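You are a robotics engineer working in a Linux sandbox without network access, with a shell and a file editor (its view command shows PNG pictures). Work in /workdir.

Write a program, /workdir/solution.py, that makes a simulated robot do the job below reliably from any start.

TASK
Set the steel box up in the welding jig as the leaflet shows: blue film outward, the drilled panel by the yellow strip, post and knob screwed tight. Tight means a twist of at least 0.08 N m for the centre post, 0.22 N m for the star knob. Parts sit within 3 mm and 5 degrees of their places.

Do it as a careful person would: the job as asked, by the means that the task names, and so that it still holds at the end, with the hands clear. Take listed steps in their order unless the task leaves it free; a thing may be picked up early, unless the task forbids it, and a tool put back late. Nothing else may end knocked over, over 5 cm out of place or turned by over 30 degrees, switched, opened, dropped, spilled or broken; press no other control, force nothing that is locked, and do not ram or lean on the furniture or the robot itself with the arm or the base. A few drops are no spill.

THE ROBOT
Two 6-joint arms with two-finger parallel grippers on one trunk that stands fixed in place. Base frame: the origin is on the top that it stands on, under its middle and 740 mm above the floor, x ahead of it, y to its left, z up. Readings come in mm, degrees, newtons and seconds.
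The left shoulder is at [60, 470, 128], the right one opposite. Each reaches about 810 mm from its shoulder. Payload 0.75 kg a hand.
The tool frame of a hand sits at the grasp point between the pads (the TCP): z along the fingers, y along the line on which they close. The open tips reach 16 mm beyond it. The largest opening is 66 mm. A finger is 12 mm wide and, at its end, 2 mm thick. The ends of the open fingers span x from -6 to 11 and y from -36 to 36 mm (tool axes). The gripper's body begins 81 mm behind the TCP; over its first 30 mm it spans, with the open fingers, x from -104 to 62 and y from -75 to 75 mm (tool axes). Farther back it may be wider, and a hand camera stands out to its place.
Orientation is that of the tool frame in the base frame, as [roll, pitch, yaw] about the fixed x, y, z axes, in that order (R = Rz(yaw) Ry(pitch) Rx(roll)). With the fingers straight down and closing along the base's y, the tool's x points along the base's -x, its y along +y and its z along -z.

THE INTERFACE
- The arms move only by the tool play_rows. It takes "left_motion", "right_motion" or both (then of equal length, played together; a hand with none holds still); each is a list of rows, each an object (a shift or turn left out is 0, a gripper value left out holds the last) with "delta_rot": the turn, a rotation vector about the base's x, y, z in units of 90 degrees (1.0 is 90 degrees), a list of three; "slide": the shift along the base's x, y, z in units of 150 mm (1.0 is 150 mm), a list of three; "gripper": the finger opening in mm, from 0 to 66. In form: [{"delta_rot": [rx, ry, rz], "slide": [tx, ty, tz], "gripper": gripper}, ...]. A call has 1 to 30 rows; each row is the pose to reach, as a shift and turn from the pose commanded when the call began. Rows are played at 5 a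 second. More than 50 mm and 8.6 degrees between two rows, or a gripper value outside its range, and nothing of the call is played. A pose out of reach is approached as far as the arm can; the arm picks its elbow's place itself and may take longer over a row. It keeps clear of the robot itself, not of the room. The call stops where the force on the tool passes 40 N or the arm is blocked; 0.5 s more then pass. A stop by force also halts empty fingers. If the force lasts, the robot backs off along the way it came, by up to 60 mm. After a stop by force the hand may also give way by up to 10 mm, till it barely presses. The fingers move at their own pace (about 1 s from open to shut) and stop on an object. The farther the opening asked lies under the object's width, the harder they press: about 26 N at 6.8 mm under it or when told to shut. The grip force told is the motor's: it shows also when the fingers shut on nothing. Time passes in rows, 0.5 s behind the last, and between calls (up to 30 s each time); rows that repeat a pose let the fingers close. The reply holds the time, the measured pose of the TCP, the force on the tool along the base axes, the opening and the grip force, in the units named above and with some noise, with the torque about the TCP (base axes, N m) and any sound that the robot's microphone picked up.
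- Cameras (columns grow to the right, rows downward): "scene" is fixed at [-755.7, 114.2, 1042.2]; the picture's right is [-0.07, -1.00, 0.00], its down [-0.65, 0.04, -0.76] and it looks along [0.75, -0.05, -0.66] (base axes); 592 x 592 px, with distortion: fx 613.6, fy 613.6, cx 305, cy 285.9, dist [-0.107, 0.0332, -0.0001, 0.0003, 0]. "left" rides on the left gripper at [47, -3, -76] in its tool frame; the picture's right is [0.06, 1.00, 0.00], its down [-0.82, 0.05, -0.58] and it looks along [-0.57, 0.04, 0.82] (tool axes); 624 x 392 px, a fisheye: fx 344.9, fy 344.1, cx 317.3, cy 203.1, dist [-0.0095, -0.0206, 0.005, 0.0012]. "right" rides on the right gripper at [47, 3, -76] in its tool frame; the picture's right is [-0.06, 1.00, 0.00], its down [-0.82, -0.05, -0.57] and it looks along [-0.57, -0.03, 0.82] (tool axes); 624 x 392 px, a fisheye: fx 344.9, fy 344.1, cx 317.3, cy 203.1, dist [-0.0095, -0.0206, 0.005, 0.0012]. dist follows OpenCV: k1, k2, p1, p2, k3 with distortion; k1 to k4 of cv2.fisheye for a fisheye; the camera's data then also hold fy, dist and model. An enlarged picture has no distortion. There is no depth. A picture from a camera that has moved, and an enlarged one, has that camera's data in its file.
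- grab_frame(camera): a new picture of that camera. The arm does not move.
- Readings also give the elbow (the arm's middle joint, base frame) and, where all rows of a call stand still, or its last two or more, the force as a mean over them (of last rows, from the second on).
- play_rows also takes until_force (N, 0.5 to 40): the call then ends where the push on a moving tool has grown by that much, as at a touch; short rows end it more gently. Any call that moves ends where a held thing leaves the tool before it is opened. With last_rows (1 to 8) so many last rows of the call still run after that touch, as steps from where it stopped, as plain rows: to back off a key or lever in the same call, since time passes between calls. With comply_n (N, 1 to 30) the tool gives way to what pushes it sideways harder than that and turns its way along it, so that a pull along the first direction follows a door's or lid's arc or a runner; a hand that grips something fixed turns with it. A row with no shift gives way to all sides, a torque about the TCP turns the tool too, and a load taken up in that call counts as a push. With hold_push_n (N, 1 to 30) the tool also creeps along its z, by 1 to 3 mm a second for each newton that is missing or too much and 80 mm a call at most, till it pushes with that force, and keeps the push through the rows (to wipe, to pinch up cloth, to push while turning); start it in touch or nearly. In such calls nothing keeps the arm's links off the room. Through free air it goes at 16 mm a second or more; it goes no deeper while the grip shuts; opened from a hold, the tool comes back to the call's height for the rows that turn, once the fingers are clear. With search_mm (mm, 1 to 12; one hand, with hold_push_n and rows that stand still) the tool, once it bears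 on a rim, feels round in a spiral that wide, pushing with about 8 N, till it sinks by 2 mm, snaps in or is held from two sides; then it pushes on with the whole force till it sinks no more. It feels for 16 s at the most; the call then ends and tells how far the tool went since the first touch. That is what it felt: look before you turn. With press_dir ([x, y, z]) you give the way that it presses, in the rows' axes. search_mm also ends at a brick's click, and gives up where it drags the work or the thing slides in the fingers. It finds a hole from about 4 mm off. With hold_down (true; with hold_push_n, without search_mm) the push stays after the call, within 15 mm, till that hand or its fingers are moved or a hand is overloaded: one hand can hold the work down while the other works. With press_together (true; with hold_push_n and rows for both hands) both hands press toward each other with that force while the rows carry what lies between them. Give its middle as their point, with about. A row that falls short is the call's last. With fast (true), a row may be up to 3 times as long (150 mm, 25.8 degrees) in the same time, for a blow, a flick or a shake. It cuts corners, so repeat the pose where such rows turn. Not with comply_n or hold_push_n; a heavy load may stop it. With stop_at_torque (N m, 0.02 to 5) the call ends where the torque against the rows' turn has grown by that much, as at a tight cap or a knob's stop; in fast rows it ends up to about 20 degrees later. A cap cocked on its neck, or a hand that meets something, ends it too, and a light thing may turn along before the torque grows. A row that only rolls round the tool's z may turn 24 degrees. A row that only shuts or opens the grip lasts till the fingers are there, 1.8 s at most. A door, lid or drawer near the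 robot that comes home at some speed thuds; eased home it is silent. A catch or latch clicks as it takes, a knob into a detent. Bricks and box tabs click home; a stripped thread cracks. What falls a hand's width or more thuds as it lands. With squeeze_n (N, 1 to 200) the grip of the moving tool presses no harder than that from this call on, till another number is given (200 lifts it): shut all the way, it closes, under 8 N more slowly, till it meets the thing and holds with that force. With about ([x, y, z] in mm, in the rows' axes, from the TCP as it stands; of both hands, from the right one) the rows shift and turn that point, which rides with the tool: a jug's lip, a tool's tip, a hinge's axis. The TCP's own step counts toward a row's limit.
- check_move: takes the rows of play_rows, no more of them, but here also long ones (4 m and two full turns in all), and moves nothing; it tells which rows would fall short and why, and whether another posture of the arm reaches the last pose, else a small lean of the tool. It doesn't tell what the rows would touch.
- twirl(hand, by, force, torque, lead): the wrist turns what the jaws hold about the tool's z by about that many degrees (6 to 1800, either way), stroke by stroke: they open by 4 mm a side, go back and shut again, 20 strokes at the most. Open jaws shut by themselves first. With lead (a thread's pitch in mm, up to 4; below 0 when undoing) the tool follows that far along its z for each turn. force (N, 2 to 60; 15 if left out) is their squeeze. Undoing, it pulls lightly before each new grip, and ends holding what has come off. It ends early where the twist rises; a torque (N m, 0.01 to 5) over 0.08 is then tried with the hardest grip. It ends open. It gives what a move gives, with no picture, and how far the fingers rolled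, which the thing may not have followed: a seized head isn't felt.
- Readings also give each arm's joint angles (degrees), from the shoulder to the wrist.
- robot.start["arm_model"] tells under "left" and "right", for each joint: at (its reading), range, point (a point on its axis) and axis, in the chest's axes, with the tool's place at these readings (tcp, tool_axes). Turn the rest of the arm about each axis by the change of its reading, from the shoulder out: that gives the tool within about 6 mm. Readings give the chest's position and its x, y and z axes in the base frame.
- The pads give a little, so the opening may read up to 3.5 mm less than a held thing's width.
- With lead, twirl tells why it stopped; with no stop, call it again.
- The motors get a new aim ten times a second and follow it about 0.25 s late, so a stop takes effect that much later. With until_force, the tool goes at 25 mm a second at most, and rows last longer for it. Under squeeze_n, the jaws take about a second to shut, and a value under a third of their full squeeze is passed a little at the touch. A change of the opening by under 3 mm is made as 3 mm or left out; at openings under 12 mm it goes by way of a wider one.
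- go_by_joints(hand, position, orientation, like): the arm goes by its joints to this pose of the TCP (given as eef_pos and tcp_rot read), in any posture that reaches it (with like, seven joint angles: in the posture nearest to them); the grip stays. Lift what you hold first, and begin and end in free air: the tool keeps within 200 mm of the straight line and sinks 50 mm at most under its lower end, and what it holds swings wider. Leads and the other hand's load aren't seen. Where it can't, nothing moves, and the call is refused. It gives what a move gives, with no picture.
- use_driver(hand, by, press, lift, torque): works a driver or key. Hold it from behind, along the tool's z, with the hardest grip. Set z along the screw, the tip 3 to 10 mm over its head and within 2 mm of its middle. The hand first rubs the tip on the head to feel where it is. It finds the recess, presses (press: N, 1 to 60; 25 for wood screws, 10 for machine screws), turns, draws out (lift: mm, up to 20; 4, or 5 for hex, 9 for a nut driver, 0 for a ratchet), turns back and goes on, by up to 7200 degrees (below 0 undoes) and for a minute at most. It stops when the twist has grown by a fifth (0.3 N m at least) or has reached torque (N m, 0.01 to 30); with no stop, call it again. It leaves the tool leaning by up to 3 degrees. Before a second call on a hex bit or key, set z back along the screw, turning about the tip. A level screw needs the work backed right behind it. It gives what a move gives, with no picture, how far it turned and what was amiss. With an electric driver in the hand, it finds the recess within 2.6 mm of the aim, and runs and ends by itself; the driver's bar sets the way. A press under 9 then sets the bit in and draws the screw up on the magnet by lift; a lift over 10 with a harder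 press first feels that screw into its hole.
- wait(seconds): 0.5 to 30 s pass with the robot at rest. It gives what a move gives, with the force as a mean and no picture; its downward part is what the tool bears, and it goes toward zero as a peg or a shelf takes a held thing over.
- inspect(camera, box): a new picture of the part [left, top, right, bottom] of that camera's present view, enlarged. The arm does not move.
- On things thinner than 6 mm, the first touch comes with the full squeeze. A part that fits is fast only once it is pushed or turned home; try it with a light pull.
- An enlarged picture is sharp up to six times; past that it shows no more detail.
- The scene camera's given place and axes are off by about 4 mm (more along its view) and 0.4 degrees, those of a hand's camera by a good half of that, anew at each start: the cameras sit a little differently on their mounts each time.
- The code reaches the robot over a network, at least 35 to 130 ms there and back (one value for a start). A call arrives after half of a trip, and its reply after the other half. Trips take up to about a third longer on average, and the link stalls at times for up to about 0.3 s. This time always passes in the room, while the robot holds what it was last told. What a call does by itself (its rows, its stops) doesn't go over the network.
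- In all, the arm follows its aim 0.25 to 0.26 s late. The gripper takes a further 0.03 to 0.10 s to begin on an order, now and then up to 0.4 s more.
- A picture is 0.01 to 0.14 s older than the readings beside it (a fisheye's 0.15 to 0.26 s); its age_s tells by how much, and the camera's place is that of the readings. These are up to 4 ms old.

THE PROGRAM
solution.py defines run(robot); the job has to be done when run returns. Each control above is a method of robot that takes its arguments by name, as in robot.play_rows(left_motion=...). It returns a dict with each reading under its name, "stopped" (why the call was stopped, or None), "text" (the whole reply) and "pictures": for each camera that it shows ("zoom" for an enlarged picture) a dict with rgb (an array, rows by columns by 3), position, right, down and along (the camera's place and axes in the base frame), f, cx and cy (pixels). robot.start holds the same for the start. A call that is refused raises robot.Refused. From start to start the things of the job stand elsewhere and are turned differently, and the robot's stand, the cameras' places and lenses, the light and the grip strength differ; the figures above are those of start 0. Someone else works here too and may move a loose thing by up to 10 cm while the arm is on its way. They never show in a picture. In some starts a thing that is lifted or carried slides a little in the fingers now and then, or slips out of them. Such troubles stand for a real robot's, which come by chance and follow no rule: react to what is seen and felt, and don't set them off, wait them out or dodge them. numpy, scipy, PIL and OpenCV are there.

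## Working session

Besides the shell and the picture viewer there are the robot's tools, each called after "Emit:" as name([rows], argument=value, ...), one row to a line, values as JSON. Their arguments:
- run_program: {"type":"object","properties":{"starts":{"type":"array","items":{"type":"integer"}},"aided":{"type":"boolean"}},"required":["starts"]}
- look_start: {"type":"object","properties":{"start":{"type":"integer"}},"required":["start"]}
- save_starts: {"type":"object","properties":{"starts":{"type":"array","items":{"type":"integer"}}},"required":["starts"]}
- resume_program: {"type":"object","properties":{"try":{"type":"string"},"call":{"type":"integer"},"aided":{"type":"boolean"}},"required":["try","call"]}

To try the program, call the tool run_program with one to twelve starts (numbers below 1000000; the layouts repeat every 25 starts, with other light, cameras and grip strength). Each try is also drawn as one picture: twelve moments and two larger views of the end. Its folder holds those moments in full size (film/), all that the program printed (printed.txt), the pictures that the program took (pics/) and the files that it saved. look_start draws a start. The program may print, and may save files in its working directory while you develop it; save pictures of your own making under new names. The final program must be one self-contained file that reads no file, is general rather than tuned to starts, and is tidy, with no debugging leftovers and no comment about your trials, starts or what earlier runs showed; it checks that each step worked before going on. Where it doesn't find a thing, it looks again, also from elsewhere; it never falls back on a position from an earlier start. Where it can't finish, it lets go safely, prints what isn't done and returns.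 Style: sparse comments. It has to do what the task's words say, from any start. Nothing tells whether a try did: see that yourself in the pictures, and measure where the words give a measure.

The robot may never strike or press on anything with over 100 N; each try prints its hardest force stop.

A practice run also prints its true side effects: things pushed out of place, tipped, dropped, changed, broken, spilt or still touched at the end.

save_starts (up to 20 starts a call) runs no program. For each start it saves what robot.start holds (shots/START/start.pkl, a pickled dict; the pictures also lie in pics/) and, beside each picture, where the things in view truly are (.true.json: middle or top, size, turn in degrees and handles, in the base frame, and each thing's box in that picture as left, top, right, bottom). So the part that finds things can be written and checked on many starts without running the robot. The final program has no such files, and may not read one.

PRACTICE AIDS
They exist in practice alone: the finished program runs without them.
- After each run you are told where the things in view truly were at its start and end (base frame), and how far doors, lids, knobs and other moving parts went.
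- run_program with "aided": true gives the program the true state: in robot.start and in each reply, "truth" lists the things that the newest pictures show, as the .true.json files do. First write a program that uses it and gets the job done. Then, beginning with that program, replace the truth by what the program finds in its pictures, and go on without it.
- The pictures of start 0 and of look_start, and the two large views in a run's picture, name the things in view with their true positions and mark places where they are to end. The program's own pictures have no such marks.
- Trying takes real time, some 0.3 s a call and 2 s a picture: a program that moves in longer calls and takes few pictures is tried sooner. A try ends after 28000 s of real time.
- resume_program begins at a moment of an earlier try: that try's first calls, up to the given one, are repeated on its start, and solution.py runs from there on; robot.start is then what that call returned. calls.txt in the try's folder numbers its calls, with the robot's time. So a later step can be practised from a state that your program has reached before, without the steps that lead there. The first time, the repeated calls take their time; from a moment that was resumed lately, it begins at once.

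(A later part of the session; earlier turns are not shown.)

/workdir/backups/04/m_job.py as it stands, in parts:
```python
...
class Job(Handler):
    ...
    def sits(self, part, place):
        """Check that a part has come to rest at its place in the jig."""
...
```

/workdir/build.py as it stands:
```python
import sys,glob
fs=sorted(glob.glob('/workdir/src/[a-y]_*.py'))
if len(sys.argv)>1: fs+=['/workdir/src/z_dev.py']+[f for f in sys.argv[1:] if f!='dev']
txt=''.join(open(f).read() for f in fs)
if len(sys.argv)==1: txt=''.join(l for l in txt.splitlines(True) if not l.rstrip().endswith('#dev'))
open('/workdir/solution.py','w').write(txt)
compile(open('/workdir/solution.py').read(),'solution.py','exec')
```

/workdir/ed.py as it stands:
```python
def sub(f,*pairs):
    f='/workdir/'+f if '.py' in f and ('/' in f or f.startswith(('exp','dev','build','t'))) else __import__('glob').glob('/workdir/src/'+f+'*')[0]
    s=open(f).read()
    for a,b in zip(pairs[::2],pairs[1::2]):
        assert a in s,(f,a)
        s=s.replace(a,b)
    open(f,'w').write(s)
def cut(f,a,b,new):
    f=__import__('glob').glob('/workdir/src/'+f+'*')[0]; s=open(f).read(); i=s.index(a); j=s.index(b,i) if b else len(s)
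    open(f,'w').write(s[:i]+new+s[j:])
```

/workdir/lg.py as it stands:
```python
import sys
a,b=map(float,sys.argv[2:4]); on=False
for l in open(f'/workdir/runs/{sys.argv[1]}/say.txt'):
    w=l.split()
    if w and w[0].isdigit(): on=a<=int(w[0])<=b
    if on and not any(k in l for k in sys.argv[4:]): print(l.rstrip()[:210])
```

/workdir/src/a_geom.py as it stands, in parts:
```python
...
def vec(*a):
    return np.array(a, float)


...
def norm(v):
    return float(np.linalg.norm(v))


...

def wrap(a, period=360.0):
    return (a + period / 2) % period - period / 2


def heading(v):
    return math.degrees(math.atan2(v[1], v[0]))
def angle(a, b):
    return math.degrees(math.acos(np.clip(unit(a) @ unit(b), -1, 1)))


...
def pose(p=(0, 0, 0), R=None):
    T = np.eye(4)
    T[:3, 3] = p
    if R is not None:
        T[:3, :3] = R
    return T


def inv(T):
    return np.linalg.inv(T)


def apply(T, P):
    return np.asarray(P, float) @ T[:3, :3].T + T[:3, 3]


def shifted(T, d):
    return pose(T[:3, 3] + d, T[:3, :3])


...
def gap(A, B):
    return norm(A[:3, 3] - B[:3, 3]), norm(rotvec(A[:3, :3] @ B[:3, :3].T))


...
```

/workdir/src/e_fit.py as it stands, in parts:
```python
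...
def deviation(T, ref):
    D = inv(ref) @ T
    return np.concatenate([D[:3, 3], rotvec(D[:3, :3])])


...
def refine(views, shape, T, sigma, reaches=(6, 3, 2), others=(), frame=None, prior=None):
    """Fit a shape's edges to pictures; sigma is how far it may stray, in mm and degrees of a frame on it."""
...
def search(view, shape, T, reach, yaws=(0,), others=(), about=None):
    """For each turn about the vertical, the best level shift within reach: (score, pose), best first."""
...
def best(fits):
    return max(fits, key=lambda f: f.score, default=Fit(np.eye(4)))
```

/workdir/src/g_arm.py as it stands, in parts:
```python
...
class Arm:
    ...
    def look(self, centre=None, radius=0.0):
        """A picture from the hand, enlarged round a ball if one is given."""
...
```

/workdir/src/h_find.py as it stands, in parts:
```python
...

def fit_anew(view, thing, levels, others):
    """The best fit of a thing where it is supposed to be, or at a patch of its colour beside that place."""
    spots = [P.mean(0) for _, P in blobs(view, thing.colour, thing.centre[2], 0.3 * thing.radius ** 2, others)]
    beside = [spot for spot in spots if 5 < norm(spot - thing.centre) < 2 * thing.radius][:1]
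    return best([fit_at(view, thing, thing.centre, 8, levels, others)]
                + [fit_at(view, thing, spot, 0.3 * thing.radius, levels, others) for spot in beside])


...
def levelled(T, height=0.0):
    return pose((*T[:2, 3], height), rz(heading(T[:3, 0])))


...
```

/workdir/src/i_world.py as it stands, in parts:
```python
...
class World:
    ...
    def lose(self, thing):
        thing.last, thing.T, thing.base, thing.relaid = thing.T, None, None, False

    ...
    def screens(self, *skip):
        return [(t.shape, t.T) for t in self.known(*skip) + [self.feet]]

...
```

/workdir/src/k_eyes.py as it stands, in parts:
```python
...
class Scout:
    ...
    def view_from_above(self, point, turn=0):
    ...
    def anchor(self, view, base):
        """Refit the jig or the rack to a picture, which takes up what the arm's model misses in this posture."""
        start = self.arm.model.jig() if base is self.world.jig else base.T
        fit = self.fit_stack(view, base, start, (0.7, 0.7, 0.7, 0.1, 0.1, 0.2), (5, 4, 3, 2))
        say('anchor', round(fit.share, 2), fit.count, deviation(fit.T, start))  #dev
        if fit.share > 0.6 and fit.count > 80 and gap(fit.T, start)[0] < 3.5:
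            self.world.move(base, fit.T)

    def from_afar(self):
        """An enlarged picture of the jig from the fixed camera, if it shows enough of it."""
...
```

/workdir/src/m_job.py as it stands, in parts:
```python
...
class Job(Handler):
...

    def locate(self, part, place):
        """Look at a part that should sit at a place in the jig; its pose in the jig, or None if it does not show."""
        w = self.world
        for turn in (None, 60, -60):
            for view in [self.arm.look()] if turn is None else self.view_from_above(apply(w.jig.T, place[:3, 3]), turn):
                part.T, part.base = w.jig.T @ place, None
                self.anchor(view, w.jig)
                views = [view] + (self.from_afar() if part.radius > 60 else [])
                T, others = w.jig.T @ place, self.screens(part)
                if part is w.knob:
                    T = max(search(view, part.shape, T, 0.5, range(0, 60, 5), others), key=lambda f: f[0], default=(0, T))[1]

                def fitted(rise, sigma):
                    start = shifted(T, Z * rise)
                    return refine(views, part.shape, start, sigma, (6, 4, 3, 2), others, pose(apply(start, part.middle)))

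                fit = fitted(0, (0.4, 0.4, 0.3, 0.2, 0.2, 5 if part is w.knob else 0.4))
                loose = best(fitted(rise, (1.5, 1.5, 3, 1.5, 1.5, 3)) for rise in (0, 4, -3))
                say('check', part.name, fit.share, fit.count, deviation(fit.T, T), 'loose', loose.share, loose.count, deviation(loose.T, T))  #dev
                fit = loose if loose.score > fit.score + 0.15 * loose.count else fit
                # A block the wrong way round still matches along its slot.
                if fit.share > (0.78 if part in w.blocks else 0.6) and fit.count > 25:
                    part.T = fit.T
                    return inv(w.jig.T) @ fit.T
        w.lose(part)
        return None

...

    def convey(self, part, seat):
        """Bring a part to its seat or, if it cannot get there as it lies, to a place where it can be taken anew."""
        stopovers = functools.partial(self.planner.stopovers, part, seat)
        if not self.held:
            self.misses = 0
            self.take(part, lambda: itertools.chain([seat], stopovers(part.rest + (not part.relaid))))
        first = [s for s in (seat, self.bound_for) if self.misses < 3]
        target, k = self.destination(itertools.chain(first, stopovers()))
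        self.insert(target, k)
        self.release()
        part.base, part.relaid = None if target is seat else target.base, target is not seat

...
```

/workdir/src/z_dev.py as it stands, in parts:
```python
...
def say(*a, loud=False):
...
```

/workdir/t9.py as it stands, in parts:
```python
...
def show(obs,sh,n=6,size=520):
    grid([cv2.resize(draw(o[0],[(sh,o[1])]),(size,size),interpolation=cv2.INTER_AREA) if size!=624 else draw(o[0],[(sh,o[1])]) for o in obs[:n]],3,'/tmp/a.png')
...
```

```bash
cd /workdir; cat src/e_fit.py; grep -n "class View" -A75 src/a_geom.py
```

```text
def sample(image, uv):
    flat = uv.reshape(-1, 2).astype(np.float32)
    pad = -len(flat) % 1024
    grid = np.vstack([flat, np.zeros((pad, 2), np.float32)]).reshape(-1, 1024, 2)
    out = cv2.remap(image, grid, None, cv2.INTER_LINEAR, borderMode=cv2.BORDER_REPLICATE)
    return out.reshape((-1,) + image.shape[2:])[:len(flat)].reshape(uv.shape[:-1] + image.shape[2:])


def screened(P, eye, others, grow):
    hidden = np.zeros(len(P), bool)
    for shape, T in others:
        hidden |= shape.hides(apply(inv(T), P), apply(inv(T), eye), grow)
    return hidden


class Group:
    """Shapes that keep their poses to one another."""

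    round = False

    def __init__(self, members):
        self.members = members

    def seen_from(self, eye):
        points, directions = [], []
        for k, (shape, T) in enumerate(self.members):
            P, D = shape.seen_from(apply(inv(T), eye))
            P = apply(T, P)
            keep = ~screened(P, eye, self.members[:k] + self.members[k + 1:], 0.5)
            points.append(P[keep])
            directions.append(D[keep] @ T[:3, :3].T)
        return np.vstack(points), np.vstack(directions)


def outline(view, shape, T, others=()):
    """Edge points of a shape that the picture can show: model points, pixels and their normals."""
    eye = view.T[:3, 3]
    P, D = shape.seen_from(apply(inv(T), eye))
    W = apply(T, P)
    uv = view.project(W)
    along = view.project(apply(T, P + 0.2 * D)) - uv
    keep = view.inside(uv, 3) & ((W - eye) @ view.T[:3, 2] > 5)
    keep &= np.linalg.norm(along, axis=1) > 0.04 * view.f[0] / np.linalg.norm(W - eye, axis=1)
    keep[keep] = view.past_fingers(W[keep], uv[keep])
    keep[keep] = ~screened(W[keep], eye, [*others, *view.screens], 1.2)
    along = unit(along[keep])
    return P[keep], uv[keep], np.stack([-along[:, 1], along[:, 0]], 1)


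def edge_offsets(view, uv, normals, reach):
    """Up to three edges across each point: offsets in pixels and strengths."""
    t = np.arange(-reach - 1.5, reach + 1.51, 0.5)
    along = np.stack([normals[:, 1], -normals[:, 0]], 1)
    grid = uv[:, None] + t[None, :, None] * normals[:, None]
    profile = sum(sample(view.lab, grid + k * along[:, None]) for k in (-1.2, 0, 1.2)) / 3
    g = np.linalg.norm(profile[:, 4:] - profile[:, :-4], axis=2) / 2
    a, b, c = g[:, :-2], g[:, 1:-1], g[:, 2:]
    peak = np.where((b > a) & (b >= c) & (b > 0.3 * g.max(1, keepdims=True)), b, 0)
    where = t[3:-3] + 0.25 * (a - c) / np.minimum(a - 2 * b + c, -1e-6)
    best = np.argsort(-peak, 1)[:, :3]
    return np.take_along_axis(where, best, 1), np.take_along_axis(peak, best, 1)


def nudged(T, x):
    return T @ pose(x[:3], rot(x[3:]))


def deviation(T, ref):
    D = inv(ref) @ T
    return np.concatenate([D[:3, 3], rotvec(D[:3, :3])])


class Fit:
    def __init__(self, T, share=0.0, count=0, info=None):
        self.T, self.share, self.count = T, share, count
        self.info = np.zeros((6, 6)) if info is None else info
        self.score = count * (2 - 1 / share) if share else -1e6


def refine(views, shape, T, sigma, reaches=(6, 3, 2), others=(), frame=None, prior=None):
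    """Fit a shape's edges to pictures; sigma is how far it may stray, in mm and degrees of a frame on it."""
    prior = T if prior is None else prior
    F = np.eye(4) if frame is None else inv(prior) @ frame
    A = np.kron(np.eye(2), F[:3, :3].T)
    A[:3, 3:] = F[:3, :3].T @ np.radians(np.cross(np.eye(3), F[:3, 3])).T
    stiff = A.T @ np.diag(1 / np.square(np.array(sigma, float))) @ A
    stiff[5, 5] += 1e4 * shape.round
    fit = Fit(T)
    for reach in reaches:
        found = []
        for view in views:
            P, uv, normals = outline(view, shape, T, others)
            if len(P):
                found.append((view, P, uv, normals) + edge_offsets(view, uv, normals, reach))
        if sum(len(f[1]) for f in found) < 8:
            return Fit(T)
        for width in (1.0, 0.7, 0.5, 0.4):
            width = max(1.1, width * reach)
            info, pull, good, total = np.zeros((6, 6)), np.zeros(6), 0, 0
            for view, P, uv, normals, offsets, strength in found:
                now = view.project(apply(T, P))
                slope = np.stack([((view.project(apply(T, P + 0.05 * e)) - now) * normals).sum(1) / 0.05
                                  for e in np.eye(3)], 1)
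                J = np.hstack([slope, np.cross(P, slope) * np.pi / 180])
                miss = offsets - ((now - uv) * normals).sum(1)[:, None]
                trust = np.clip((strength - view.grain) / (3 * view.grain), 0, 1)
                weight = trust * np.maximum(1 - (miss / (1.5 * width)) ** 2, 0) ** 2
                pick = np.arange(len(P)), weight.argmax(1)
                w, miss = weight[pick], miss[pick]
                info += J.T @ (J * w[:, None])
                pull += J.T @ (w * miss)
                near = max(1.1, 0.3 * view.f[0] / norm(T[:3, 3] - view.T[:3, 3]))
                good += int(((w > 0.1) & (np.abs(miss) < near)).sum())
                total += len(P)
            T = nudged(T, np.linalg.solve(info + stiff, pull - stiff @ deviation(T, prior)))
            fit = Fit(T, good / total, good, info)
    return fit


def edge_scores(view, uv, normals, blur):
    """How well the picture's edges run along the given ones; the last but one axis is averaged."""
    t = sample(view.tensor(blur), uv)
    nx, ny = normals[..., 0], normals[..., 1]
    return (t[..., 0] * (nx * nx - ny * ny) + t[..., 1] * 2 * nx * ny).mean(-1)


def best_shift(view, shape, T, reach, others=(), blur=1.5):
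    """The shift in the picture at which the shape's edges match best: (score, from, to)."""
    _, uv, normals = outline(view, shape, T, others)
    if len(uv) < 8:
        return -1.0, view.c, view.c
    thin = slice(None, None, 1 + len(uv) // 250)
    steps = np.arange(-reach, reach + 0.1, blur)
    shifts = np.stack(np.meshgrid(steps, steps), -1).reshape(-1, 2)
    scores = edge_scores(view, uv[thin] + shifts[:, None], normals[thin], blur)
    k = int(scores.argmax())
    return float(scores[k]), uv.mean(0), uv.mean(0) + shifts[k]


def search(view, shape, T, reach, yaws=(0,), others=(), about=None):
    """For each turn about the vertical, the best level shift within reach: (score, pose), best first."""
    scale = view.f[0] / norm(T[:3, 3] - view.T[:3, 3])
    blur = min((1.2, 1.8, 2.7, 4, 6), key=lambda b: abs(b - reach * scale / 14))
    steps = np.arange(-reach, reach + 0.01, blur / scale)
    shifts = np.stack(np.meshgrid(steps, steps), -1).reshape(-1, 2)
    found = []
    for yaw in yaws:
        U = turned(T, rz(yaw), about)
        P, uv, normals = outline(view, shape, U, others)
        if len(P) >= 12:
            thin = slice(None, None, 1 + len(P) // 200)
            W = apply(U, P[thin])
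            slope = np.stack([view.project(W + e) - uv[thin] for e in (X, Y)])
            scores = edge_scores(view, uv[thin] + np.tensordot(shifts, slope, 1), normals[thin], blur)
            k = int(scores.argmax())
            found.append((float(scores[k]), shifted(U, vec(*shifts[k], 0))))
    return sorted(found, key=lambda f: -f[0])


def swing(view, T, start, end):
    """The pose turned about the camera, so that one pixel goes to another."""
    a, b = view.rays(np.array([start, end])) @ view.T[:3, :3].T
    return turned(T, between(a, b), view.T[:3, 3])


def best(fits):
    return max(fits, key=lambda f: f.score, default=Fit(np.eye(4)))
89:class View:
90-    """A picture with its lens; T is the camera's pose in the base frame."""
91-
92-    def __init__(self, pic):
93-        self.rgb = np.ascontiguousarray(pic["rgb"])
94-        self.h, self.w = self.rgb.shape[:2]
95-        axes = np.array([pic["right"], pic["down"], pic["along"]], float).T
96-        self.T = pose(pic["position"], Rotation.from_matrix(axes).as_matrix())
97-        self.f = vec(pic["f"], pic.get("fy", pic["f"]))
98-        self.c = vec(pic["cx"], pic["cy"])
99-        self.dist = np.array(pic.get("dist", [0] * 5), float)
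100-        self.fisheye = pic.get("model") == "fisheye"
101-        self.free = np.ones((self.h, self.w), bool)
102-        lab = cv2.cvtColor(self.rgb.astype(np.float32) / 255, cv2.COLOR_RGB2Lab)
103-        self.lab = cv2.GaussianBlur(lab, (0, 0), 0.6)
104-        self.grain = 0.35 + 1.5 * float(np.median(np.linalg.norm(self.lab[:, 2:] - self.lab[:, :-2], axis=2))) / 2
105-        self.screens, self.hand, self.warmth = [], None, None
106-
107-    def colours(self):
108-        """Log brightness, redness and blueness of each pixel."""
109-        L = np.log(cv2.GaussianBlur(self.rgb.astype(np.float32), (0, 0), 0.7) + 8)
110-        return np.stack([L[..., 1], L[..., 0] - L[..., 1], L[..., 2] - L[..., 1]])
111-
112-    def table_warmth(self):
113-        """How much more red than blue this camera shows the table, which fills most of a picture from well above."""
114-        rows, columns = 4 * np.argwhere(self.free[::4, ::4]).T
115-        P = self.on_plane(np.stack([columns, rows], 1), 0)
116-        _, r, b = self.colours()[:, rows, columns]
117-        warmth = (r - b)[np.linalg.norm(P - (300, 200, 0), axis=1) < 450]
118-        return float(np.median(warmth[warmth > np.percentile(warmth, 75) - 0.12]))
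119-
120-    @functools.cached_property
121-    def tint(self):
122-        """The colours against the table's."""
123-        F = self.colours()
124-        warmth = self.table_warmth() if self.warmth is None else self.warmth
125-        brown = self.free & (np.abs(F[1] - F[2] - warmth) < 0.1)
126-        return F - np.median(F[:, brown if brown.sum() > 500 else self.free], 1)[:, None, None]
127-
128-    @functools.lru_cache(5)
129-    def tensor(self, blur):
130-        """Edge direction as a doubled angle, fading to zero where there is no edge."""
131-        gx, gy = (cv2.Sobel(self.lab, cv2.CV_32F, *d) / 8 for d in ((1, 0), (0, 1)))
132-        t = np.stack([(gx * gx - gy * gy).sum(2), 2 * (gx * gy).sum(2)], 2)
133-        t /= (gx * gx + gy * gy).sum(2)[..., None] + (3 * self.grain) ** 2
134-        t[~self.free] = 0
135-        t[[0, -1]] = t[:, [0, -1]] = 0
136-        return cv2.GaussianBlur(t, (0, 0), blur)
137-
138-    def mask_fingers(self, tool, opening, margin=3):
139-        mask = np.zeros((self.h, self.w), np.uint8)
140-        corners = np.array([(6.5, 0, 16), (-3.3, 0, 16), (-17, 5.5, -52), (-21, 7, -75), (0, 70, -75),
141-                            (26, 70, -46), (26, 14, -46), (13, 27, -33), (6.5, 1.5, 16), (6.5, 0, 16)])
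142-        P = np.vstack([np.linspace(a, b, 12) for a, b in zip(corners, corners[1:])])
143-        for side in (1, -1):
144-            Q = (P + Y * opening / 2) * (1, side, 1)
145-            for part in (Q, Q[24:72], np.vstack([Q[:36], Q[84:]])):
146-                cv2.fillPoly(mask, [np.clip(self.project(apply(tool, part)), -9000, 9000).astype(np.int32)], 1)
147-        size = 2 * round(margin * self.f[0] / 345) + 1
148-        self.hand = inv(tool), opening
149-        self.free = cv2.dilate(mask, cv2.getStructuringElement(cv2.MORPH_ELLIPSE, (size, size))) == 0
150-
151-    def past_fingers(self, P, uv):
152-        """Which of the points, at these pixels, the fingers do not hide."""
153-        free = self.free[uv[:, 1].astype(int), uv[:, 0].astype(int)]
154-        if self.hand is None:
155-            return free
156-        (x, y, z), opening = apply(self.hand[0], P).T, self.hand[1]
157-        return free | (z < 12) & ((np.abs(y) < opening / 2 - 1) & (opening > 14) | (x > 16 - 0.4 * z))
158-
159-    def pixels(self, P):
160-        """Points in the camera's frame to pixels."""
161-        P = np.asarray(P, float)
162-        k = self.dist
163-        if self.fisheye:
164-            r = np.hypot(P[..., 0], P[..., 1]) + 1e-9
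```

```bash
cd /workdir; python3 - <<'E'
from ed import *
cut('m_job', "    def locate(self, part, place):", "    def convey(self, part, seat):", '''    def sits(self, part, T, place):
        """Whether a pose is near enough to a place; a picture tells the height of a slender part poorly."""
        panel = part in self.world.panels
        weights = vec(1, 1, 0.5 if panel or part.period < 180 else 1)
        return norm(apply(T - place, part.middle) * weights) < 2.8 and angle(T[:3, 2], Z) < (2.2 if panel else 4)

    def locate(self, part, place):
        """A part's pose in the jig, near a place; None if it does not show. If it seems amiss, a second picture decides."""
        w, found, earlier = self.world, None, []
        for turn in (None, 60, -60):
            for view in [self.arm.look()] if turn is None else self.view_from_above(apply(w.jig.T, place[:3, 3]), turn):
                part.T, part.base, before = w.jig.T @ place, None, w.jig.T
                self.anchor(view, w.jig)
                for first in earlier:
                    first.T = w.jig.T @ inv(before) @ first.T
                views = earlier + [view] + (self.from_afar() if part.radius > 60 else [])
                fit = fit_near(views, part, w.jig.T @ place, self.screens(part))
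                # A block the wrong way round still matches along its slot.
                if fit.share > (0.78 if part in w.blocks else 0.6) and fit.count > 25:
                    part.T, found = fit.T, inv(w.jig.T) @ fit.T
                    if earlier or self.sits(part, found, place):
                        return found
                    earlier = [view]
        if found is None:
            w.lose(part)
        else:
            part.T = w.jig.T @ found
        return found

    def seated(self, part, seat):
        """The pose of a seat in which a part is seen to have come to rest, or None."""
        jig = self.world.jig
        if part.T is None and part.last is None:
            return None
        near = inv(jig.T) @ (part.last if part.T is None else part.T)
        place = min(seat.poses, key=lambda P: sum(gap(P, near)))
        if norm((place - near)[:2, 3]) > 12:
            return None
        T = self.locate(part, place)
        if T is None or not self.sits(part, T, place):
            say('TROUBLE not in place', part.name, loud=True)  #dev
            return None
        part.T, part.base = jig.T @ levelled(T, place[2, 3]), jig
        return place

''')
sub('h_find', '''def fit_anew(view, thing, levels, others):''', '''def fit_near(views, part, T, others):
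    """Fit a part that should have this pose; a looser fit has to match clearly better."""
    lobed = part.period == 60
    if lobed:
        T = max(search(views[0], part.shape, T, 0.5, range(0, 60, 5), others), key=lambda f: f[0], default=(0, T))[1]

    def fitted(rise, sigma):
        start = shifted(T, Z * rise)
        return refine(views, part.shape, start, sigma, (6, 4, 3, 2), others, pose(apply(start, part.middle)))

    fit = fitted(0, (0.4, 0.4, 0.3, 0.2, 0.2, 5 if lobed else 0.4))
    loose = best(fitted(rise, (1.5, 1.5, 3, 1.5, 1.5, 3)) for rise in (0, 4, -3))
    say('check', part.name, len(views), fit.share, fit.count, deviation(fit.T, T), 'loose', loose.share, loose.count, deviation(loose.T, T))  #dev
    return loose if loose.score > fit.score + 0.15 * loose.count else fit


def fit_anew(view, thing, levels, others):''')
sub('a_geom', '''def wrap(a, period=360.0):
    return (a + period / 2) % period - period / 2


''', '')
E
sed -n 30,45p src/a_geom.py; sed -n 1,20p src/z_dev.py | cut -c1-200; grep -n "wrap" dev.py *.py | grep -v solution | cut -c1-100 | head
```

```text
def rotvec(R):
    return Rotation.from_matrix(R).as_rotvec(degrees=True)


def rz(a):
    return rot(Z * a)


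def heading(v):
    return math.degrees(math.atan2(v[1], v[0]))


def angle(a, b):
    return math.degrees(math.acos(np.clip(unit(a) @ unit(b), -1, 1)))


import pickle, time, traceback, sys
LOG = []
np.set_printoptions(precision=2, suppress=True, linewidth=200)
_look, _note = Arm.look, Arm.note
TAG = ['']; NOW = [0.0]; CELL = [None]; CALLS = [0]; TRUTH = []
_out = open('say.txt', 'w')
def _fmt(a):
    if isinstance(a, Thing): return a.name + ('(lost)' if a.T is None else '(%.0f,%.0f,%.1f t%.0f y%.0f)' % (*a.centre, angle(a.T[:3, 2], Z), heading(a.T[:3, 0])))
    if isinstance(a, np.ndarray): return '[' + ' '.join('%.1f' % v for v in a.ravel()) + ']'
    if isinstance(a, tuple): return ' '.join(map(_fmt, a))
    if isinstance(a, float): return '%.2f' % a
    return str(a)
def say(*a, loud=False):
    s = '%.0f v%d ' % (NOW[0], sum(e['kind'] == 'view' for e in LOG) - 1) + _fmt(a)
    _out.write(s + '\n'); _out.flush()
    if loud: print(s)
    c = CELL[0]
    if c is not None:
```

```bash
cd /workdir; python3 - <<'E'
from ed import *
sub('z_dev', "LOG = []\n", "LOG = []\ndef wrap(a, period=360.0): return (a + period / 2) % period - period / 2\n")
E
sed -n 1,14p dev.py | cut -c1-160; echo "def wrap(a, period=360.0): return (a + period / 2) % period - period / 2" >> dev.py; python3 build.py && python3 lint.py && python3 build.py dev
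```

```text
import glob,json,pickle,sys,os
from PIL import Image
for _f in sorted(glob.glob('/workdir/src/[a-y]_*.py')): exec(compile(open(_f).read(),_f,'exec'))
np.set_printoptions(precision=2,suppress=True,linewidth=200)
def loadpic(f):
    d=json.load(open(f.replace('.png','.json'))); d['rgb']=np.array(Image.open(f).convert('RGB')); return d
def save(f,im): Image.fromarray(im).save(f)
def draw(view,items,scale=1,others=()):
    im=cv2.resize(view.rgb,None,fx=scale,fy=scale,interpolation=cv2.INTER_CUBIC)
    cs,_=cv2.findContours((~view.free).astype(np.uint8),cv2.RETR_LIST,cv2.CHAIN_APPROX_SIMPLE)
    cv2.drawContours(im,[(c*scale).astype(np.int32) for c in cs],-1,(0,120,255),1)
    for it in items:
        sh,T=it[:2]; col=it[2] if len(it)>2 else (0,255,0)
        _,uv,n=outline(view,sh,T,others)
undefined names set()
unknown attributes {'Refused', 'check_move', 'go_by_joints', 'wait', 'grab_frame', 'play_rows', 'inspect', '_replace'}
unused set()
```

Emit:
run_program(starts=[66,68,69,70,71,72,73,74,81,96], aided=true)

```text
start 66: the program ran to its end; ended at 1474 s after 603 calls; force stops 0; side effects: none; picture: runs/047_start66/film.png
truly, at the start (base frame, mm): slotted block middle [35.0, 238.0, 14.0], turned -102.0 degrees; drilled side panel middle [475.0, 572.0, 45.0], turned -37.0 degrees; slotted block middle [396.0, 188.0, 14.0], turned 123.0 degrees; short side panel middle [447.0, 535.0, 45.0], turned -37.0 degrees; slotted block middle [241.0, 81.0, 14.0], turned 0.0 degrees; long side panel middle [502.0, 608.0, 45.0], turned -37.0 degrees; slotted block middle [113.0, 161.0, 14.0], turned 100.0 degrees; short side panel middle [420.0, 498.0, 45.0], turned -37.0 degrees; purge ring middle [513.0, 271.0, 13.0], turned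 127.0 degrees; top cover middle [166.0, -172.0, 15.0], turned -67.0 degrees; thrust washer middle [727.0, 433.0, 5.0], turned -26.0 degrees; centre post middle [602.0, 445.0, 70.0], turned -126.0 degrees; star knob middle [459.0, 313.0, 15.0], turned 23.0 degrees; leaflet middle [495.0, 44.0, 133.0], turned -137.0 degrees; panel rack middle [461.0, 553.0, 14.0], turned -127.0 degrees; peg board middle [557.0, 384.0, 12.0], turned -126.0 degrees
truly, at the end (base frame, mm): slotted block middle [46.0, 312.0, 14.0], turned -86.0 degrees; drilled side panel middle [475.0, 572.0, 45.0], turned -37.0 degrees; slotted block middle [323.0, 243.0, 30.0], turned 45.0 degrees; short side panel middle [447.0, 535.0, 45.0], turned -37.0 degrees; slotted block middle [217.0, 225.0, 30.0], turned -45.0 degrees; long side panel middle [502.0, 608.0, 45.0], turned -37.0 degrees; slotted block middle [341.0, 348.0, 30.0], turned 136.0 degrees; short side panel middle [420.0, 498.0, 45.0], turned -37.0 degrees; purge ring middle [279.0, 286.0, 23.0], turned -25.0 degrees; top cover middle [166.0, -172.0, 15.0], turned -67.0 degrees; thrust washer middle [727.0, 433.0, 5.0], turned -26.0 degrees; centre post middle [279.0, 286.0, 74.0], turned -67.0 degrees; star knob middle [458.0, 313.0, 15.0], turned 23.0 degrees
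271 v23 TIGHT centre post 0.15
438 v31 TROUBLE the slotted block cannot be taken where it lies
608 v51 TROUBLE the slotted block cannot be taken where it lies
662 v56 TROUBLE the slotted block cannot be taken where it lies
718 v61 TROUBLE the slotted block cannot be taken where it lies
775 v66 TROUBLE the slotted block cannot be taken where it lies
828 v71 TROUBLE the slotted block cannot be taken where it lies
880 v76 TROUBLE the slotted block cannot be taken where it lies
931 v81 TROUBLE the slotted block cannot be taken where it lies
982 v86 TROUBLE the slotted block cannot be taken where it lies
1035 v91 TROUBLE the slotted block cannot be taken where it lies
1086 v96 TROUBLE the slotted block cannot be taken where it lies
1138 v101 TROUBLE the slotted block cannot be taken where it lies
1190 v106 TROUBLE the slotted block cannot be taken where it lies
1244 v111 TROUBLE the slotted block cannot be taken where it lies
1295 v116 TROUBLE the slotted block cannot be taken where it lies
1343 v121 TROUBLE the slotted block cannot be taken where it lies
1394 v126 TROUBLE the slotted block cannot be taken where it lies
1448 v131 TROUBLE the slotted block cannot be taken where it lies
Not finished: the slotted block cannot be brought to its place
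real 1862 s, sim 1474 s, cpu 783 s, peak 325 MB

start 68: the program ran to its end; ended at 1018 s after 656 calls; force stops 0; side effects: none; picture: runs/047_start68/film.png
truly, at the start (base frame, mm): slotted block middle [271.0, 27.0, 14.0], turned -57.0 degrees; drilled side panel middle [491.0, 461.0, 45.0], turned -57.0 degrees; slotted block middle [111.0, 313.0, 14.0], turned -59.0 degrees; short side panel middle [453.0, 436.0, 45.0], turned -57.0 degrees; slotted block middle [192.0, 84.0, 14.0], turned 73.0 degrees; long side panel middle [530.0, 486.0, 45.0], turned -57.0 degrees; slotted block middle [137.0, 156.0, 14.0], turned -151.0 degrees; short side panel middle [414.0, 411.0, 45.0], turned -57.0 degrees; purge ring middle [671.0, 315.0, 19.0], turned 51.0 degrees; top cover middle [198.0, -181.0, 15.0], turned -105.0 degrees; thrust washer middle [637.0, 517.0, 5.0], turned -125.0 degrees; centre post middle [724.0, 435.0, 70.0], turned -108.0 degrees; star knob middle [549.0, 299.0, 12.0], turned -19.0 degrees; panel rack middle [472.0, 449.0, 14.0], turned -147.0 degrees
truly, at the end (base frame, mm): slotted block middle [271.0, 295.0, 30.0], turned -135.0 degrees; drilled side panel middle [279.0, 287.0, 56.0], turned -136.0 degrees; slotted block middle [359.0, 207.0, 30.0], turned 44.0 degrees; short side panel middle [261.0, 198.0, 56.0], turned -46.0 degrees; slotted block middle [253.0, 189.0, 30.0], turned -45.0 degrees; long side panel middle [351.0, 215.0, 56.0], turned 44.0 degrees; slotted block middle [377.0, 313.0, 30.0], turned 135.0 degrees; short side panel middle [369.0, 305.0, 56.0], turned 135.0 degrees; top cover middle [316.0, 251.0, 98.0], turned -136.0 degrees; thrust washer middle [316.0, 252.0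, 118.0], turned -7.0 degrees; centre post middle [315.0, 251.0, 75.0], turned 116.0 degrees; star knob middle [315.0, 251.0, 135.0], turned 116.0 degrees; panel rack middle [471.0, 448.0, 14.0], turned -147.0 degrees; leaflet middle [535.0, 9.0, 133.0], turned -131.0 degrees
253 v25 TIGHT centre post 0.23
1014 v103 TIGHT star knob 0.34
1014 v103 DONE
real 932 s, sim 1018 s, cpu 130 s, peak 332 MB

start 69: the program ran to its end; ended at 1167 s after 759 calls; force stops 0; side effects: none; picture: runs/047_start69/film.png
truly, at the start (base frame, mm): slotted block middle [31.0, 265.0, 14.0], turned -152.0 degrees; drilled side panel middle [499.0, 518.0, 45.0], turned -29.0 degrees; slotted block middle [273.0, 1.0, 14.0], turned -95.0 degrees; short side panel middle [477.0, 478.0, 45.0], turned -29.0 degrees; slotted block middle [383.0, 93.0, 14.0], turned 16.0 degrees; long side panel middle [522.0, 558.0, 45.0], turned -29.0 degrees; slotted block middle [76.0, 187.0, 14.0], turned 132.0 degrees; short side panel middle [454.0, 438.0, 45.0], turned -29.0 degrees; purge ring middle [506.0, 303.0, 7.0], turned -171.0 degrees; top cover middle [161.0, -81.0, 15.0], turned -37.0 degrees; thrust washer middle [706.0, 336.0, 5.0], turned 157.0 degrees; centre post middle [660.0, 475.0, 70.0], turned -127.0 degrees; star knob middle [658.0, 262.0, 12.0], turned -128.0 degrees; panel rack middle [488.0, 498.0, 14.0], turned -119.0 degrees; leaflet middle [530.0, 26.0, 133.0], turned -135.0 degrees
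truly, at the end (base frame, mm): slotted block middle [377.0, 313.0, 30.0], turned 135.0 degrees; drilled side panel middle [279.0, 287.0, 56.0], turned -135.0 degrees; slotted block middle [271.0, 295.0, 30.0], turned -135.0 degrees; short side panel middle [369.0, 305.0, 56.0], turned 135.0 degrees; slotted block middle [253.0, 189.0, 30.0], turned -45.0 degrees; slotted block middle [359.0, 207.0, 30.0], turned 46.0 degrees; short side panel middle [261.0, 197.0, 56.0], turned -45.0 degrees; top cover middle [316.0, 252.0, 98.0], turned 44.0 degrees; thrust washer middle [315.0, 250.0, 118.0], turned 35.0 degrees; star knob middle [315.0, 251.0, 135.0], turned -178.0 degrees; leaflet middle [530.0, 26.0, 133.0], turned -135.0 degrees; panel rack middle [488.0, 498.0, 14.0], turned -119.0 degrees; peg board middle [614.0, 415.0, 12.0], turned -127.0 degrees
258 v24 TIGHT centre post 0.23
788 v97 TROUBLE the washer does not show in the fingers
1163 v110 TIGHT star knob 0.37
1163 v110 DONE
real 1076 s, sim 1167 s, cpu 150 s, peak 331 MB

start 70: the program ran to its end; ended at 1452 s after 952 calls; force stops 0; side effects: none; picture: runs/047_start70/film.png
truly, at the start (base frame, mm): slotted block middle [160.0, 353.0, 14.0], turned 174.0 degrees; drilled side panel middle [458.0, 530.0, 45.0], turned -32.0 degrees; slotted block middle [54.0, 107.0, 14.0], turned 119.0 degrees; short side panel middle [434.0, 491.0, 45.0], turned -32.0 degrees; slotted block middle [108.0, 187.0, 14.0], turned -20.0 degrees; long side panel middle [483.0, 569.0, 45.0], turned -32.0 degrees; slotted block middle [174.0, 10.0, 14.0], turned -138.0 degrees; short side panel middle [410.0, 452.0, 45.0], turned -32.0 degrees; purge ring middle [436.0, 159.0,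 7.0], turned -3.0 degrees; top cover middle [243.0, -92.0, 15.0], turned 134.0 degrees; thrust washer middle [675.0, 437.0, 17.0], turned 13.0 degrees; centre post middle [669.0, 486.0, 70.0], turned -115.0 degrees; star knob middle [655.0, 270.0, 12.0], turned 85.0 degrees; panel rack middle [446.0, 511.0, 14.0], turned -122.0 degrees
truly, at the end (base frame, mm): slotted block middle [359.0, 207.0, 30.0], turned 46.0 degrees; drilled side panel middle [279.0, 287.0, 56.0], turned -135.0 degrees; short side panel middle [369.0, 304.0, 56.0], turned 135.0 degrees; slotted block middle [253.0, 189.0, 30.0], turned -45.0 degrees; slotted block middle [271.0, 295.0, 30.0], turned -135.0 degrees; short side panel middle [260.0, 197.0, 56.0], turned -45.0 degrees; top cover middle [315.0, 252.0, 98.0], turned -135.0 degrees; thrust washer middle [315.0, 250.0, 118.0], turned -77.0 degrees; centre post middle [315.0, 251.0, 75.0], turned 110.0 degrees; star knob middle [315.0, 251.0, 135.0], turned 170.0 degrees; leaflet middle [544.0, 22.0, 133.0], turned -135.0 degrees; panel rack middle [446.0, 510.0, 14.0], turned -122.0 degrees; peg board middle [636.0, 418.0, 12.0], turned -115.0 degrees
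267 v24 TIGHT centre post 0.25
475 v46 TROUBLE the arm was stopped
561 v61 TROUBLE the long panel does not show in the fingers
834 v101 TROUBLE not in place washer
929 v125 TROUBLE the washer is not to be found
946 v128 TROUBLE not in place washer
1041 v152 TROUBLE the washer is not to be found
1448 v163 TIGHT star knob 0.62
1448 v163 DONE
real 1394 s, sim 1452 s, cpu 229 s, peak 333 MB

start 71: the program ran to its end; ended at 1295 s after 839 calls; force stops 0; side effects: none; picture: runs/047_start71/film.png
truly, at the start (base frame, mm): slotted block middle [508.0, 228.0, 14.0], turned 4.0 degrees; drilled side panel middle [535.0, 498.0, 45.0], turned -42.0 degrees; slotted block middle [57.0, 231.0, 14.0], turned -115.0 degrees; short side panel middle [504.0, 464.0, 45.0], turned -42.0 degrees; slotted block middle [93.0, 135.0, 14.0], turned -132.0 degrees; long side panel middle [566.0, 532.0, 45.0], turned -42.0 degrees; slotted block middle [330.0, 49.0, 14.0], turned 167.0 degrees; short side panel middle [473.0, 430.0, 45.0], turned -42.0 degrees; purge ring middle [688.0, 353.0, 19.0], turned 105.0 degrees; top cover middle [183.0, -69.0, 15.0], turned 112.0 degrees; thrust washer middle [748.0, 549.0, 5.0], turned 77.0 degrees; centre post middle [736.0, 407.0, 70.0], turned -110.0 degrees; star knob middle [697.0, 207.0, 18.0], turned 12.0 degrees; leaflet middle [550.0, 28.0, 133.0], turned -135.0 degrees; panel rack middle [520.0, 481.0, 14.0], turned -132.0 degrees
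truly, at the end (base frame, mm): slotted block middle [359.0, 206.0, 30.0], turned 45.0 degrees; drilled side panel middle [279.0, 287.0, 56.0], turned -136.0 degrees; slotted block middle [271.0, 295.0, 30.0], turned -135.0 degrees; short side panel middle [368.0, 305.0, 56.0], turned 135.0 degrees; slotted block middle [377.0, 313.0, 30.0], turned 135.0 degrees; slotted block middle [253.0, 190.0, 30.0], turned -45.0 degrees; short side panel middle [261.0, 198.0, 56.0], turned -45.0 degrees; purge ring middle [315.0, 251.0, 23.0], turned 15.0 degrees; top cover middle [315.0, 251.0, 98.0], turned -135.0 degrees; thrust washer middle [314.0, 251.0, 118.0], turned -2.0 degrees; centre post middle [315.0, 251.0, 75.0], turned 118.0 degrees; star knob middle [315.0, 251.0, 135.0], turned 48.0 degrees; leaflet middle [550.0, 28.0, 133.0], turned -135.0 degrees; panel rack middle [520.0, 481.0, 14.0], turned -132.0 degrees
293 v25 TIGHT centre post 0.15
1292 v112 TIGHT star knob 0.39
1292 v112 DONE
real 1163 s, sim 1295 s, cpu 163 s, peak 332 MB

start 72: the program ran to its end; ended at 1576 s after 922 calls; force stops 0; side effects: none; picture: runs/047_start72/film.png
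truly, at the start (base frame, mm): slotted block middle [329.0, -18.0, 14.0], turned 132.0 degrees; drilled side panel middle [458.0, 575.0, 45.0], turned -32.0 degrees; slotted block middle [116.0, 154.0, 14.0], turned -162.0 degrees; short side panel middle [433.0, 536.0, 45.0], turned -32.0 degrees; slotted block middle [463.0, 158.0, 14.0], turned -47.0 degrees; long side panel middle [482.0, 614.0, 45.0], turned -32.0 degrees; slotted block middle [121.0, 29.0, 14.0], turned -157.0 degrees; short side panel middle [409.0, 497.0, 45.0], turned -32.0 degrees; purge ring middle [776.0, 381.0, 7.0], turned -50.0 degrees; top cover middle [197.0, -112.0, 15.0], turned 50.0 degrees; thrust washer middle [753.0, 586.0, 5.0], turned -3.0 degrees; centre post middle [625.0, 477.0, 70.0], turned -113.0 degrees; star knob middle [651.0, 322.0, 12.0], turned -177.0 degrees; panel rack middle [446.0, 556.0, 14.0], turned -122.0 degrees; leaflet middle [600.0, 72.0, 133.0], turned -133.0 degrees; peg board middle [596.0, 408.0, 12.0], turned -113.0 degrees
truly, at the end (base frame, mm): slotted block middle [289.0, 225.0, 30.0], turned -45.0 degrees; drilled side panel middle [314.0, 323.0, 56.0], turned -135.0 degrees; slotted block middle [306.0, 331.0, 30.0], turned -135.0 degrees; short side panel middle [297.0, 233.0, 56.0], turned -45.0 degrees; slotted block middle [394.0, 242.0, 30.0], turned 46.0 degrees; slotted block middle [412.0, 348.0, 30.0], turned 135.0 degrees; short side panel middle [404.0, 340.0, 56.0], turned 135.0 degrees; top cover middle [348.0, 287.0, 98.0], turned 46.0 degrees; thrust washer middle [350.0, 287.0, 118.0], turned -95.0 degrees; centre post middle [350.0, 286.0, 75.0], turned 111.0 degrees; star knob middle [350.0, 286.0, 135.0], turned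 23.0 degrees; leaflet middle [600.0, 72.0, 133.0], turned -133.0 degrees; peg board middle [596.0, 408.0, 12.0], turned -113.0 degrees; panel rack middle [445.0, 555.0, 14.0], turned -122.0 degrees
272 v25 TIGHT centre post 0.22
733 v92 TROUBLE the cover does not go home
1026 v122 TROUBLE the star knob is not where it was seen
1572 v136 TIGHT star knob 0.33
1572 v136 DONE
real 1544 s, sim 1576 s, cpu 353 s, peak 340 MB

start 73: the program ran to its end; ended at 1345 s after 859 calls; force stops 0; side effects: none; picture: runs/047_start73/film.png
truly, at the start (base frame, mm): slotted block middle [112.0, 258.0, 14.0], turned -35.0 degrees; drilled side panel middle [454.0, 570.0, 45.0], turned -41.0 degrees; slotted block middle [225.0, 380.0, 14.0], turned -104.0 degrees; short side panel middle [424.0, 536.0, 45.0], turned -41.0 degrees; slotted block middle [227.0, 69.0, 14.0], turned 99.0 degrees; long side panel middle [484.0, 605.0, 45.0], turned -41.0 degrees; slotted block middle [411.0, 126.0, 14.0], turned 42.0 degrees; short side panel middle [394.0, 501.0, 45.0], turned -41.0 degrees; purge ring middle [745.0, 332.0, 7.0], turned -158.0 degrees; top cover middle [83.0, -123.0, 15.0], turned -124.0 degrees; thrust washer middle [529.0, 485.0, 14.0], turned 160.0 degrees; centre post middle [613.0, 518.0, 70.0], turned -135.0 degrees; star knob middle [471.0, 378.0, 18.0], turned -31.0 degrees; panel rack middle [439.0, 553.0, 14.0], turned -131.0 degrees
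truly, at the end (base frame, mm): slotted block middle [253.0, 189.0, 30.0], turned -45.0 degrees; drilled side panel middle [279.0, 288.0, 56.0], turned -135.0 degrees; slotted block middle [270.0, 295.0, 30.0], turned -134.0 degrees; short side panel middle [260.0, 197.0, 56.0], turned -45.0 degrees; slotted block middle [359.0, 207.0, 30.0], turned 45.0 degrees; short side panel middle [368.0, 305.0, 56.0], turned 135.0 degrees; top cover middle [314.0, 251.0, 98.0], turned -135.0 degrees; thrust washer middle [315.0, 252.0, 118.0], turned -99.0 degrees; centre post middle [315.0, 251.0, 75.0], turned 89.0 degrees; star knob middle [315.0, 251.0, 135.0], turned -71.0 degrees; leaflet middle [573.0, 36.0, 133.0], turned -137.0 degrees; panel rack middle [438.0, 552.0, 14.0], turned -131.0 degrees; peg board middle [560.0, 465.0, 12.0], turned -135.0 degrees
278 v24 TIGHT centre post 0.14
785 v96 TROUBLE the washer cannot be taken where it lies
1341 v116 TIGHT star knob 0.58
1341 v116 DONE
real 1394 s, sim 1345 s, cpu 256 s, peak 332 MB

start 74: the program ran to its end; ended at 1437 s after 864 calls; force stops 0; side effects: none; picture: runs/047_start74/film.png
truly, at the start (base frame, mm): slotted block middle [106.0, 293.0, 14.0], turned -144.0 degrees; drilled side panel middle [366.0, 445.0, 45.0], turned -32.0 degrees; slotted block middle [120.0, -22.0, 14.0], turned 103.0 degrees; short side panel middle [342.0, 406.0, 45.0], turned -32.0 degrees; slotted block middle [54.0, 69.0, 14.0], turned -46.0 degrees; long side panel middle [391.0, 484.0, 45.0], turned -32.0 degrees; slotted block middle [189.0, 16.0, 14.0], turned 137.0 degrees; short side panel middle [317.0, 367.0, 45.0], turned -32.0 degrees; purge ring middle [731.0, 378.0, 7.0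], turned 64.0 degrees; top cover middle [82.0, -238.0, 15.0], turned 94.0 degrees; thrust washer middle [551.0, 352.0, 17.0], turned -126.0 degrees; centre post middle [608.0, 348.0, 70.0], turned -156.0 degrees; star knob middle [443.0, 214.0, 12.0], turned 141.0 degrees; panel rack middle [354.0, 426.0, 14.0], turned -122.0 degrees; peg board middle [540.0, 317.0, 12.0], turned -156.0 degrees; leaflet middle [497.0, -5.0, 133.0], turned -140.0 degrees
truly, at the end (base frame, mm): slotted block middle [200.0, 225.0, 30.0], turned -136.0 degrees; drilled side panel middle [208.0, 216.0, 56.0], turned -136.0 degrees; slotted block middle [288.0, 136.0, 30.0], turned 45.0 degrees; short side panel middle [298.0, 233.0, 56.0], turned 135.0 degrees; slotted block middle [182.0, 118.0, 30.0], turned -45.0 degrees; short side panel middle [190.0, 126.0, 56.0], turned -45.0 degrees; top cover middle [243.0, 179.0, 98.0], turned 45.0 degrees; thrust washer middle [244.0, 179.0, 118.0], turned -172.0 degrees; centre post middle [244.0, 180.0, 75.0], turned -99.0 degrees; star knob middle [244.0, 180.0, 135.0], turned -84.0 degrees; leaflet middle [497.0, -5.0, 133.0], turned -140.0 degrees; panel rack middle [354.0, 426.0, 14.0], turned -122.0 degrees; peg board middle [540.0, 317.0, 12.0], turned -156.0 degrees
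142 v25 TROUBLE not in place centre post
328 v32 TIGHT centre post 0.16
839 v97 TROUBLE the cover cannot be taken where it lies
1433 v129 TIGHT star knob 0.38
1433 v129 DONE
real 1474 s, sim 1437 s, cpu 319 s, peak 332 MB

start 81: the program ran to its end; ended at 1200 s after 809 calls; force stops 0; side effects: none; picture: runs/047_start81/film.png
truly, at the start (base frame, mm): slotted block middle [0.0, 231.0, 14.0], turned -45.0 degrees; drilled side panel middle [422.0, 399.0, 45.0], turned -38.0 degrees; slotted block middle [318.0, 20.0, 14.0], turned 129.0 degrees; short side panel middle [394.0, 362.0, 45.0], turned -38.0 degrees; slotted block middle [66.0, 64.0, 14.0], turned -60.0 degrees; long side panel middle [451.0, 435.0, 45.0], turned -38.0 degrees; slotted block middle [134.0, -9.0, 14.0], turned -112.0 degrees; short side panel middle [366.0, 326.0, 45.0], turned -38.0 degrees; purge ring middle [733.0, 383.0, 7.0], turned -113.0 degrees; top cover middle [135.0, -196.0, 15.0], turned 78.0 degrees; thrust washer middle [490.0, 551.0, 5.0], turned -117.0 degrees; centre post middle [625.0, 359.0, 70.0], turned -148.0 degrees; star knob middle [453.0, 203.0, 12.0], turned 14.0 degrees; panel rack middle [408.0, 380.0, 14.0], turned -128.0 degrees
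truly, at the end (base frame, mm): slotted block middle [182.0, 118.0, 30.0], turned -45.0 degrees; drilled side panel middle [208.0, 216.0, 56.0], turned -135.0 degrees; slotted block middle [288.0, 136.0, 30.0], turned 45.0 degrees; short side panel middle [189.0, 126.0, 56.0], turned -45.0 degrees; slotted block middle [306.0, 243.0, 30.0], turned 135.0 degrees; slotted block middle [200.0, 225.0, 30.0], turned -135.0 degrees; short side panel middle [298.0, 234.0, 56.0], turned 135.0 degrees; top cover middle [244.0, 179.0, 98.0], turned 45.0 degrees; thrust washer middle [244.0, 179.0, 118.0], turned 16.0 degrees; centre post middle [244.0, 180.0, 75.0], turned -61.0 degrees; star knob middle [244.0, 180.0, 135.0], turned -57.0 degrees; panel rack middle [408.0, 380.0, 14.0], turned -128.0 degrees; leaflet middle [521.0, -5.0, 133.0], turned -133.0 degrees; peg board middle [561.0, 320.0, 12.0], turned -148.0 degrees
261 v24 TIGHT centre post 0.18
318 v30 TROUBLE the arm was stopped
1196 v110 TIGHT star knob 0.34
1196 v110 DONE
real 1092 s, sim 1200 s, cpu 155 s, peak 333 MB

start 96: the program ran to its end; ended at 1306 s after 789 calls; force stops 0; side effects: none; picture: runs/047_start96/film.png
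truly, at the start (base frame, mm): slotted block middle [508.0, 228.0, 14.0], turned 4.0 degrees; drilled side panel middle [535.0, 498.0, 45.0], turned -42.0 degrees; slotted block middle [57.0, 231.0, 14.0], turned -115.0 degrees; short side panel middle [504.0, 464.0, 45.0], turned -42.0 degrees; slotted block middle [93.0, 135.0, 14.0], turned -132.0 degrees; long side panel middle [567.0, 532.0, 45.0], turned -42.0 degrees; slotted block middle [330.0, 49.0, 14.0], turned 167.0 degrees; short side panel middle [473.0, 430.0, 45.0], turned -42.0 degrees; purge ring middle [688.0, 353.0, 19.0], turned 105.0 degrees; top cover middle [183.0, -69.0, 15.0], turned 112.0 degrees; thrust washer middle [749.0, 549.0, 5.0], turned 77.0 degrees; centre post middle [736.0, 407.0, 70.0], turned -110.0 degrees; star knob middle [698.0, 207.0, 18.0], turned 12.0 degrees; panel rack middle [520.0, 481.0, 14.0], turned -132.0 degrees
truly, at the end (base frame, mm): slotted block middle [359.0, 206.0, 30.0], turned 44.0 degrees; drilled side panel middle [278.0, 287.0, 56.0], turned -136.0 degrees; slotted block middle [271.0, 295.0, 30.0], turned -135.0 degrees; short side panel middle [369.0, 304.0, 56.0], turned 135.0 degrees; slotted block middle [377.0, 313.0, 30.0], turned 135.0 degrees; long side panel middle [350.0, 215.0, 56.0], turned 44.0 degrees; slotted block middle [253.0, 189.0, 30.0], turned -45.0 degrees; top cover middle [314.0, 251.0, 98.0], turned 44.0 degrees; thrust washer middle [315.0, 251.0, 118.0], turned -45.0 degrees; centre post middle [315.0, 251.0, 75.0], turned 117.0 degrees; star knob middle [315.0, 251.0, 135.0], turned -54.0 degrees; leaflet middle [550.0, 28.0, 133.0], turned -135.0 degrees; panel rack middle [520.0, 481.0, 14.0], turned -132.0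 degrees
287 v26 TIGHT centre post 0.18
750 v93 TROUBLE the cover does not go home
1302 v119 TIGHT star knob 0.36
1302 v119 DONE
real 1310 s, sim 1306 s, cpu 227 s, peak 333 MB
```

```bash
cd /workdir; python3 lg.py 047_start66 340 440 anchor creep | cut -c1-260 | head -40; grep -c crack runs/047*/say.txt | grep -v ":0"
```

```text
420 v30 review slotted block(43,309,13.0 t0 y93) 0.84 268 [-0.5 0.9 -0.3 0.0 0.2 -0.0]
420 v30 review slotted block(107,156,12.6 t0 y-81) 0.76 201 [0.8 -0.5 0.0 -0.1 0.0 0.1]
420 v30 go 1
438 v31 review slotted block(42,309,12.7 t0 y93) 0.91 264 [-0.1 -0.6 0.4 0.2 0.2 -0.4]
438 v31 review slotted block(107,155,12.7 t0 y-81) 0.91 257 [0.3 0.1 -0.4 0.1 0.0 -0.3]
438 v31 TROUBLE the slotted block cannot be taken where it lies
438 v31 recover 66.10 False
```

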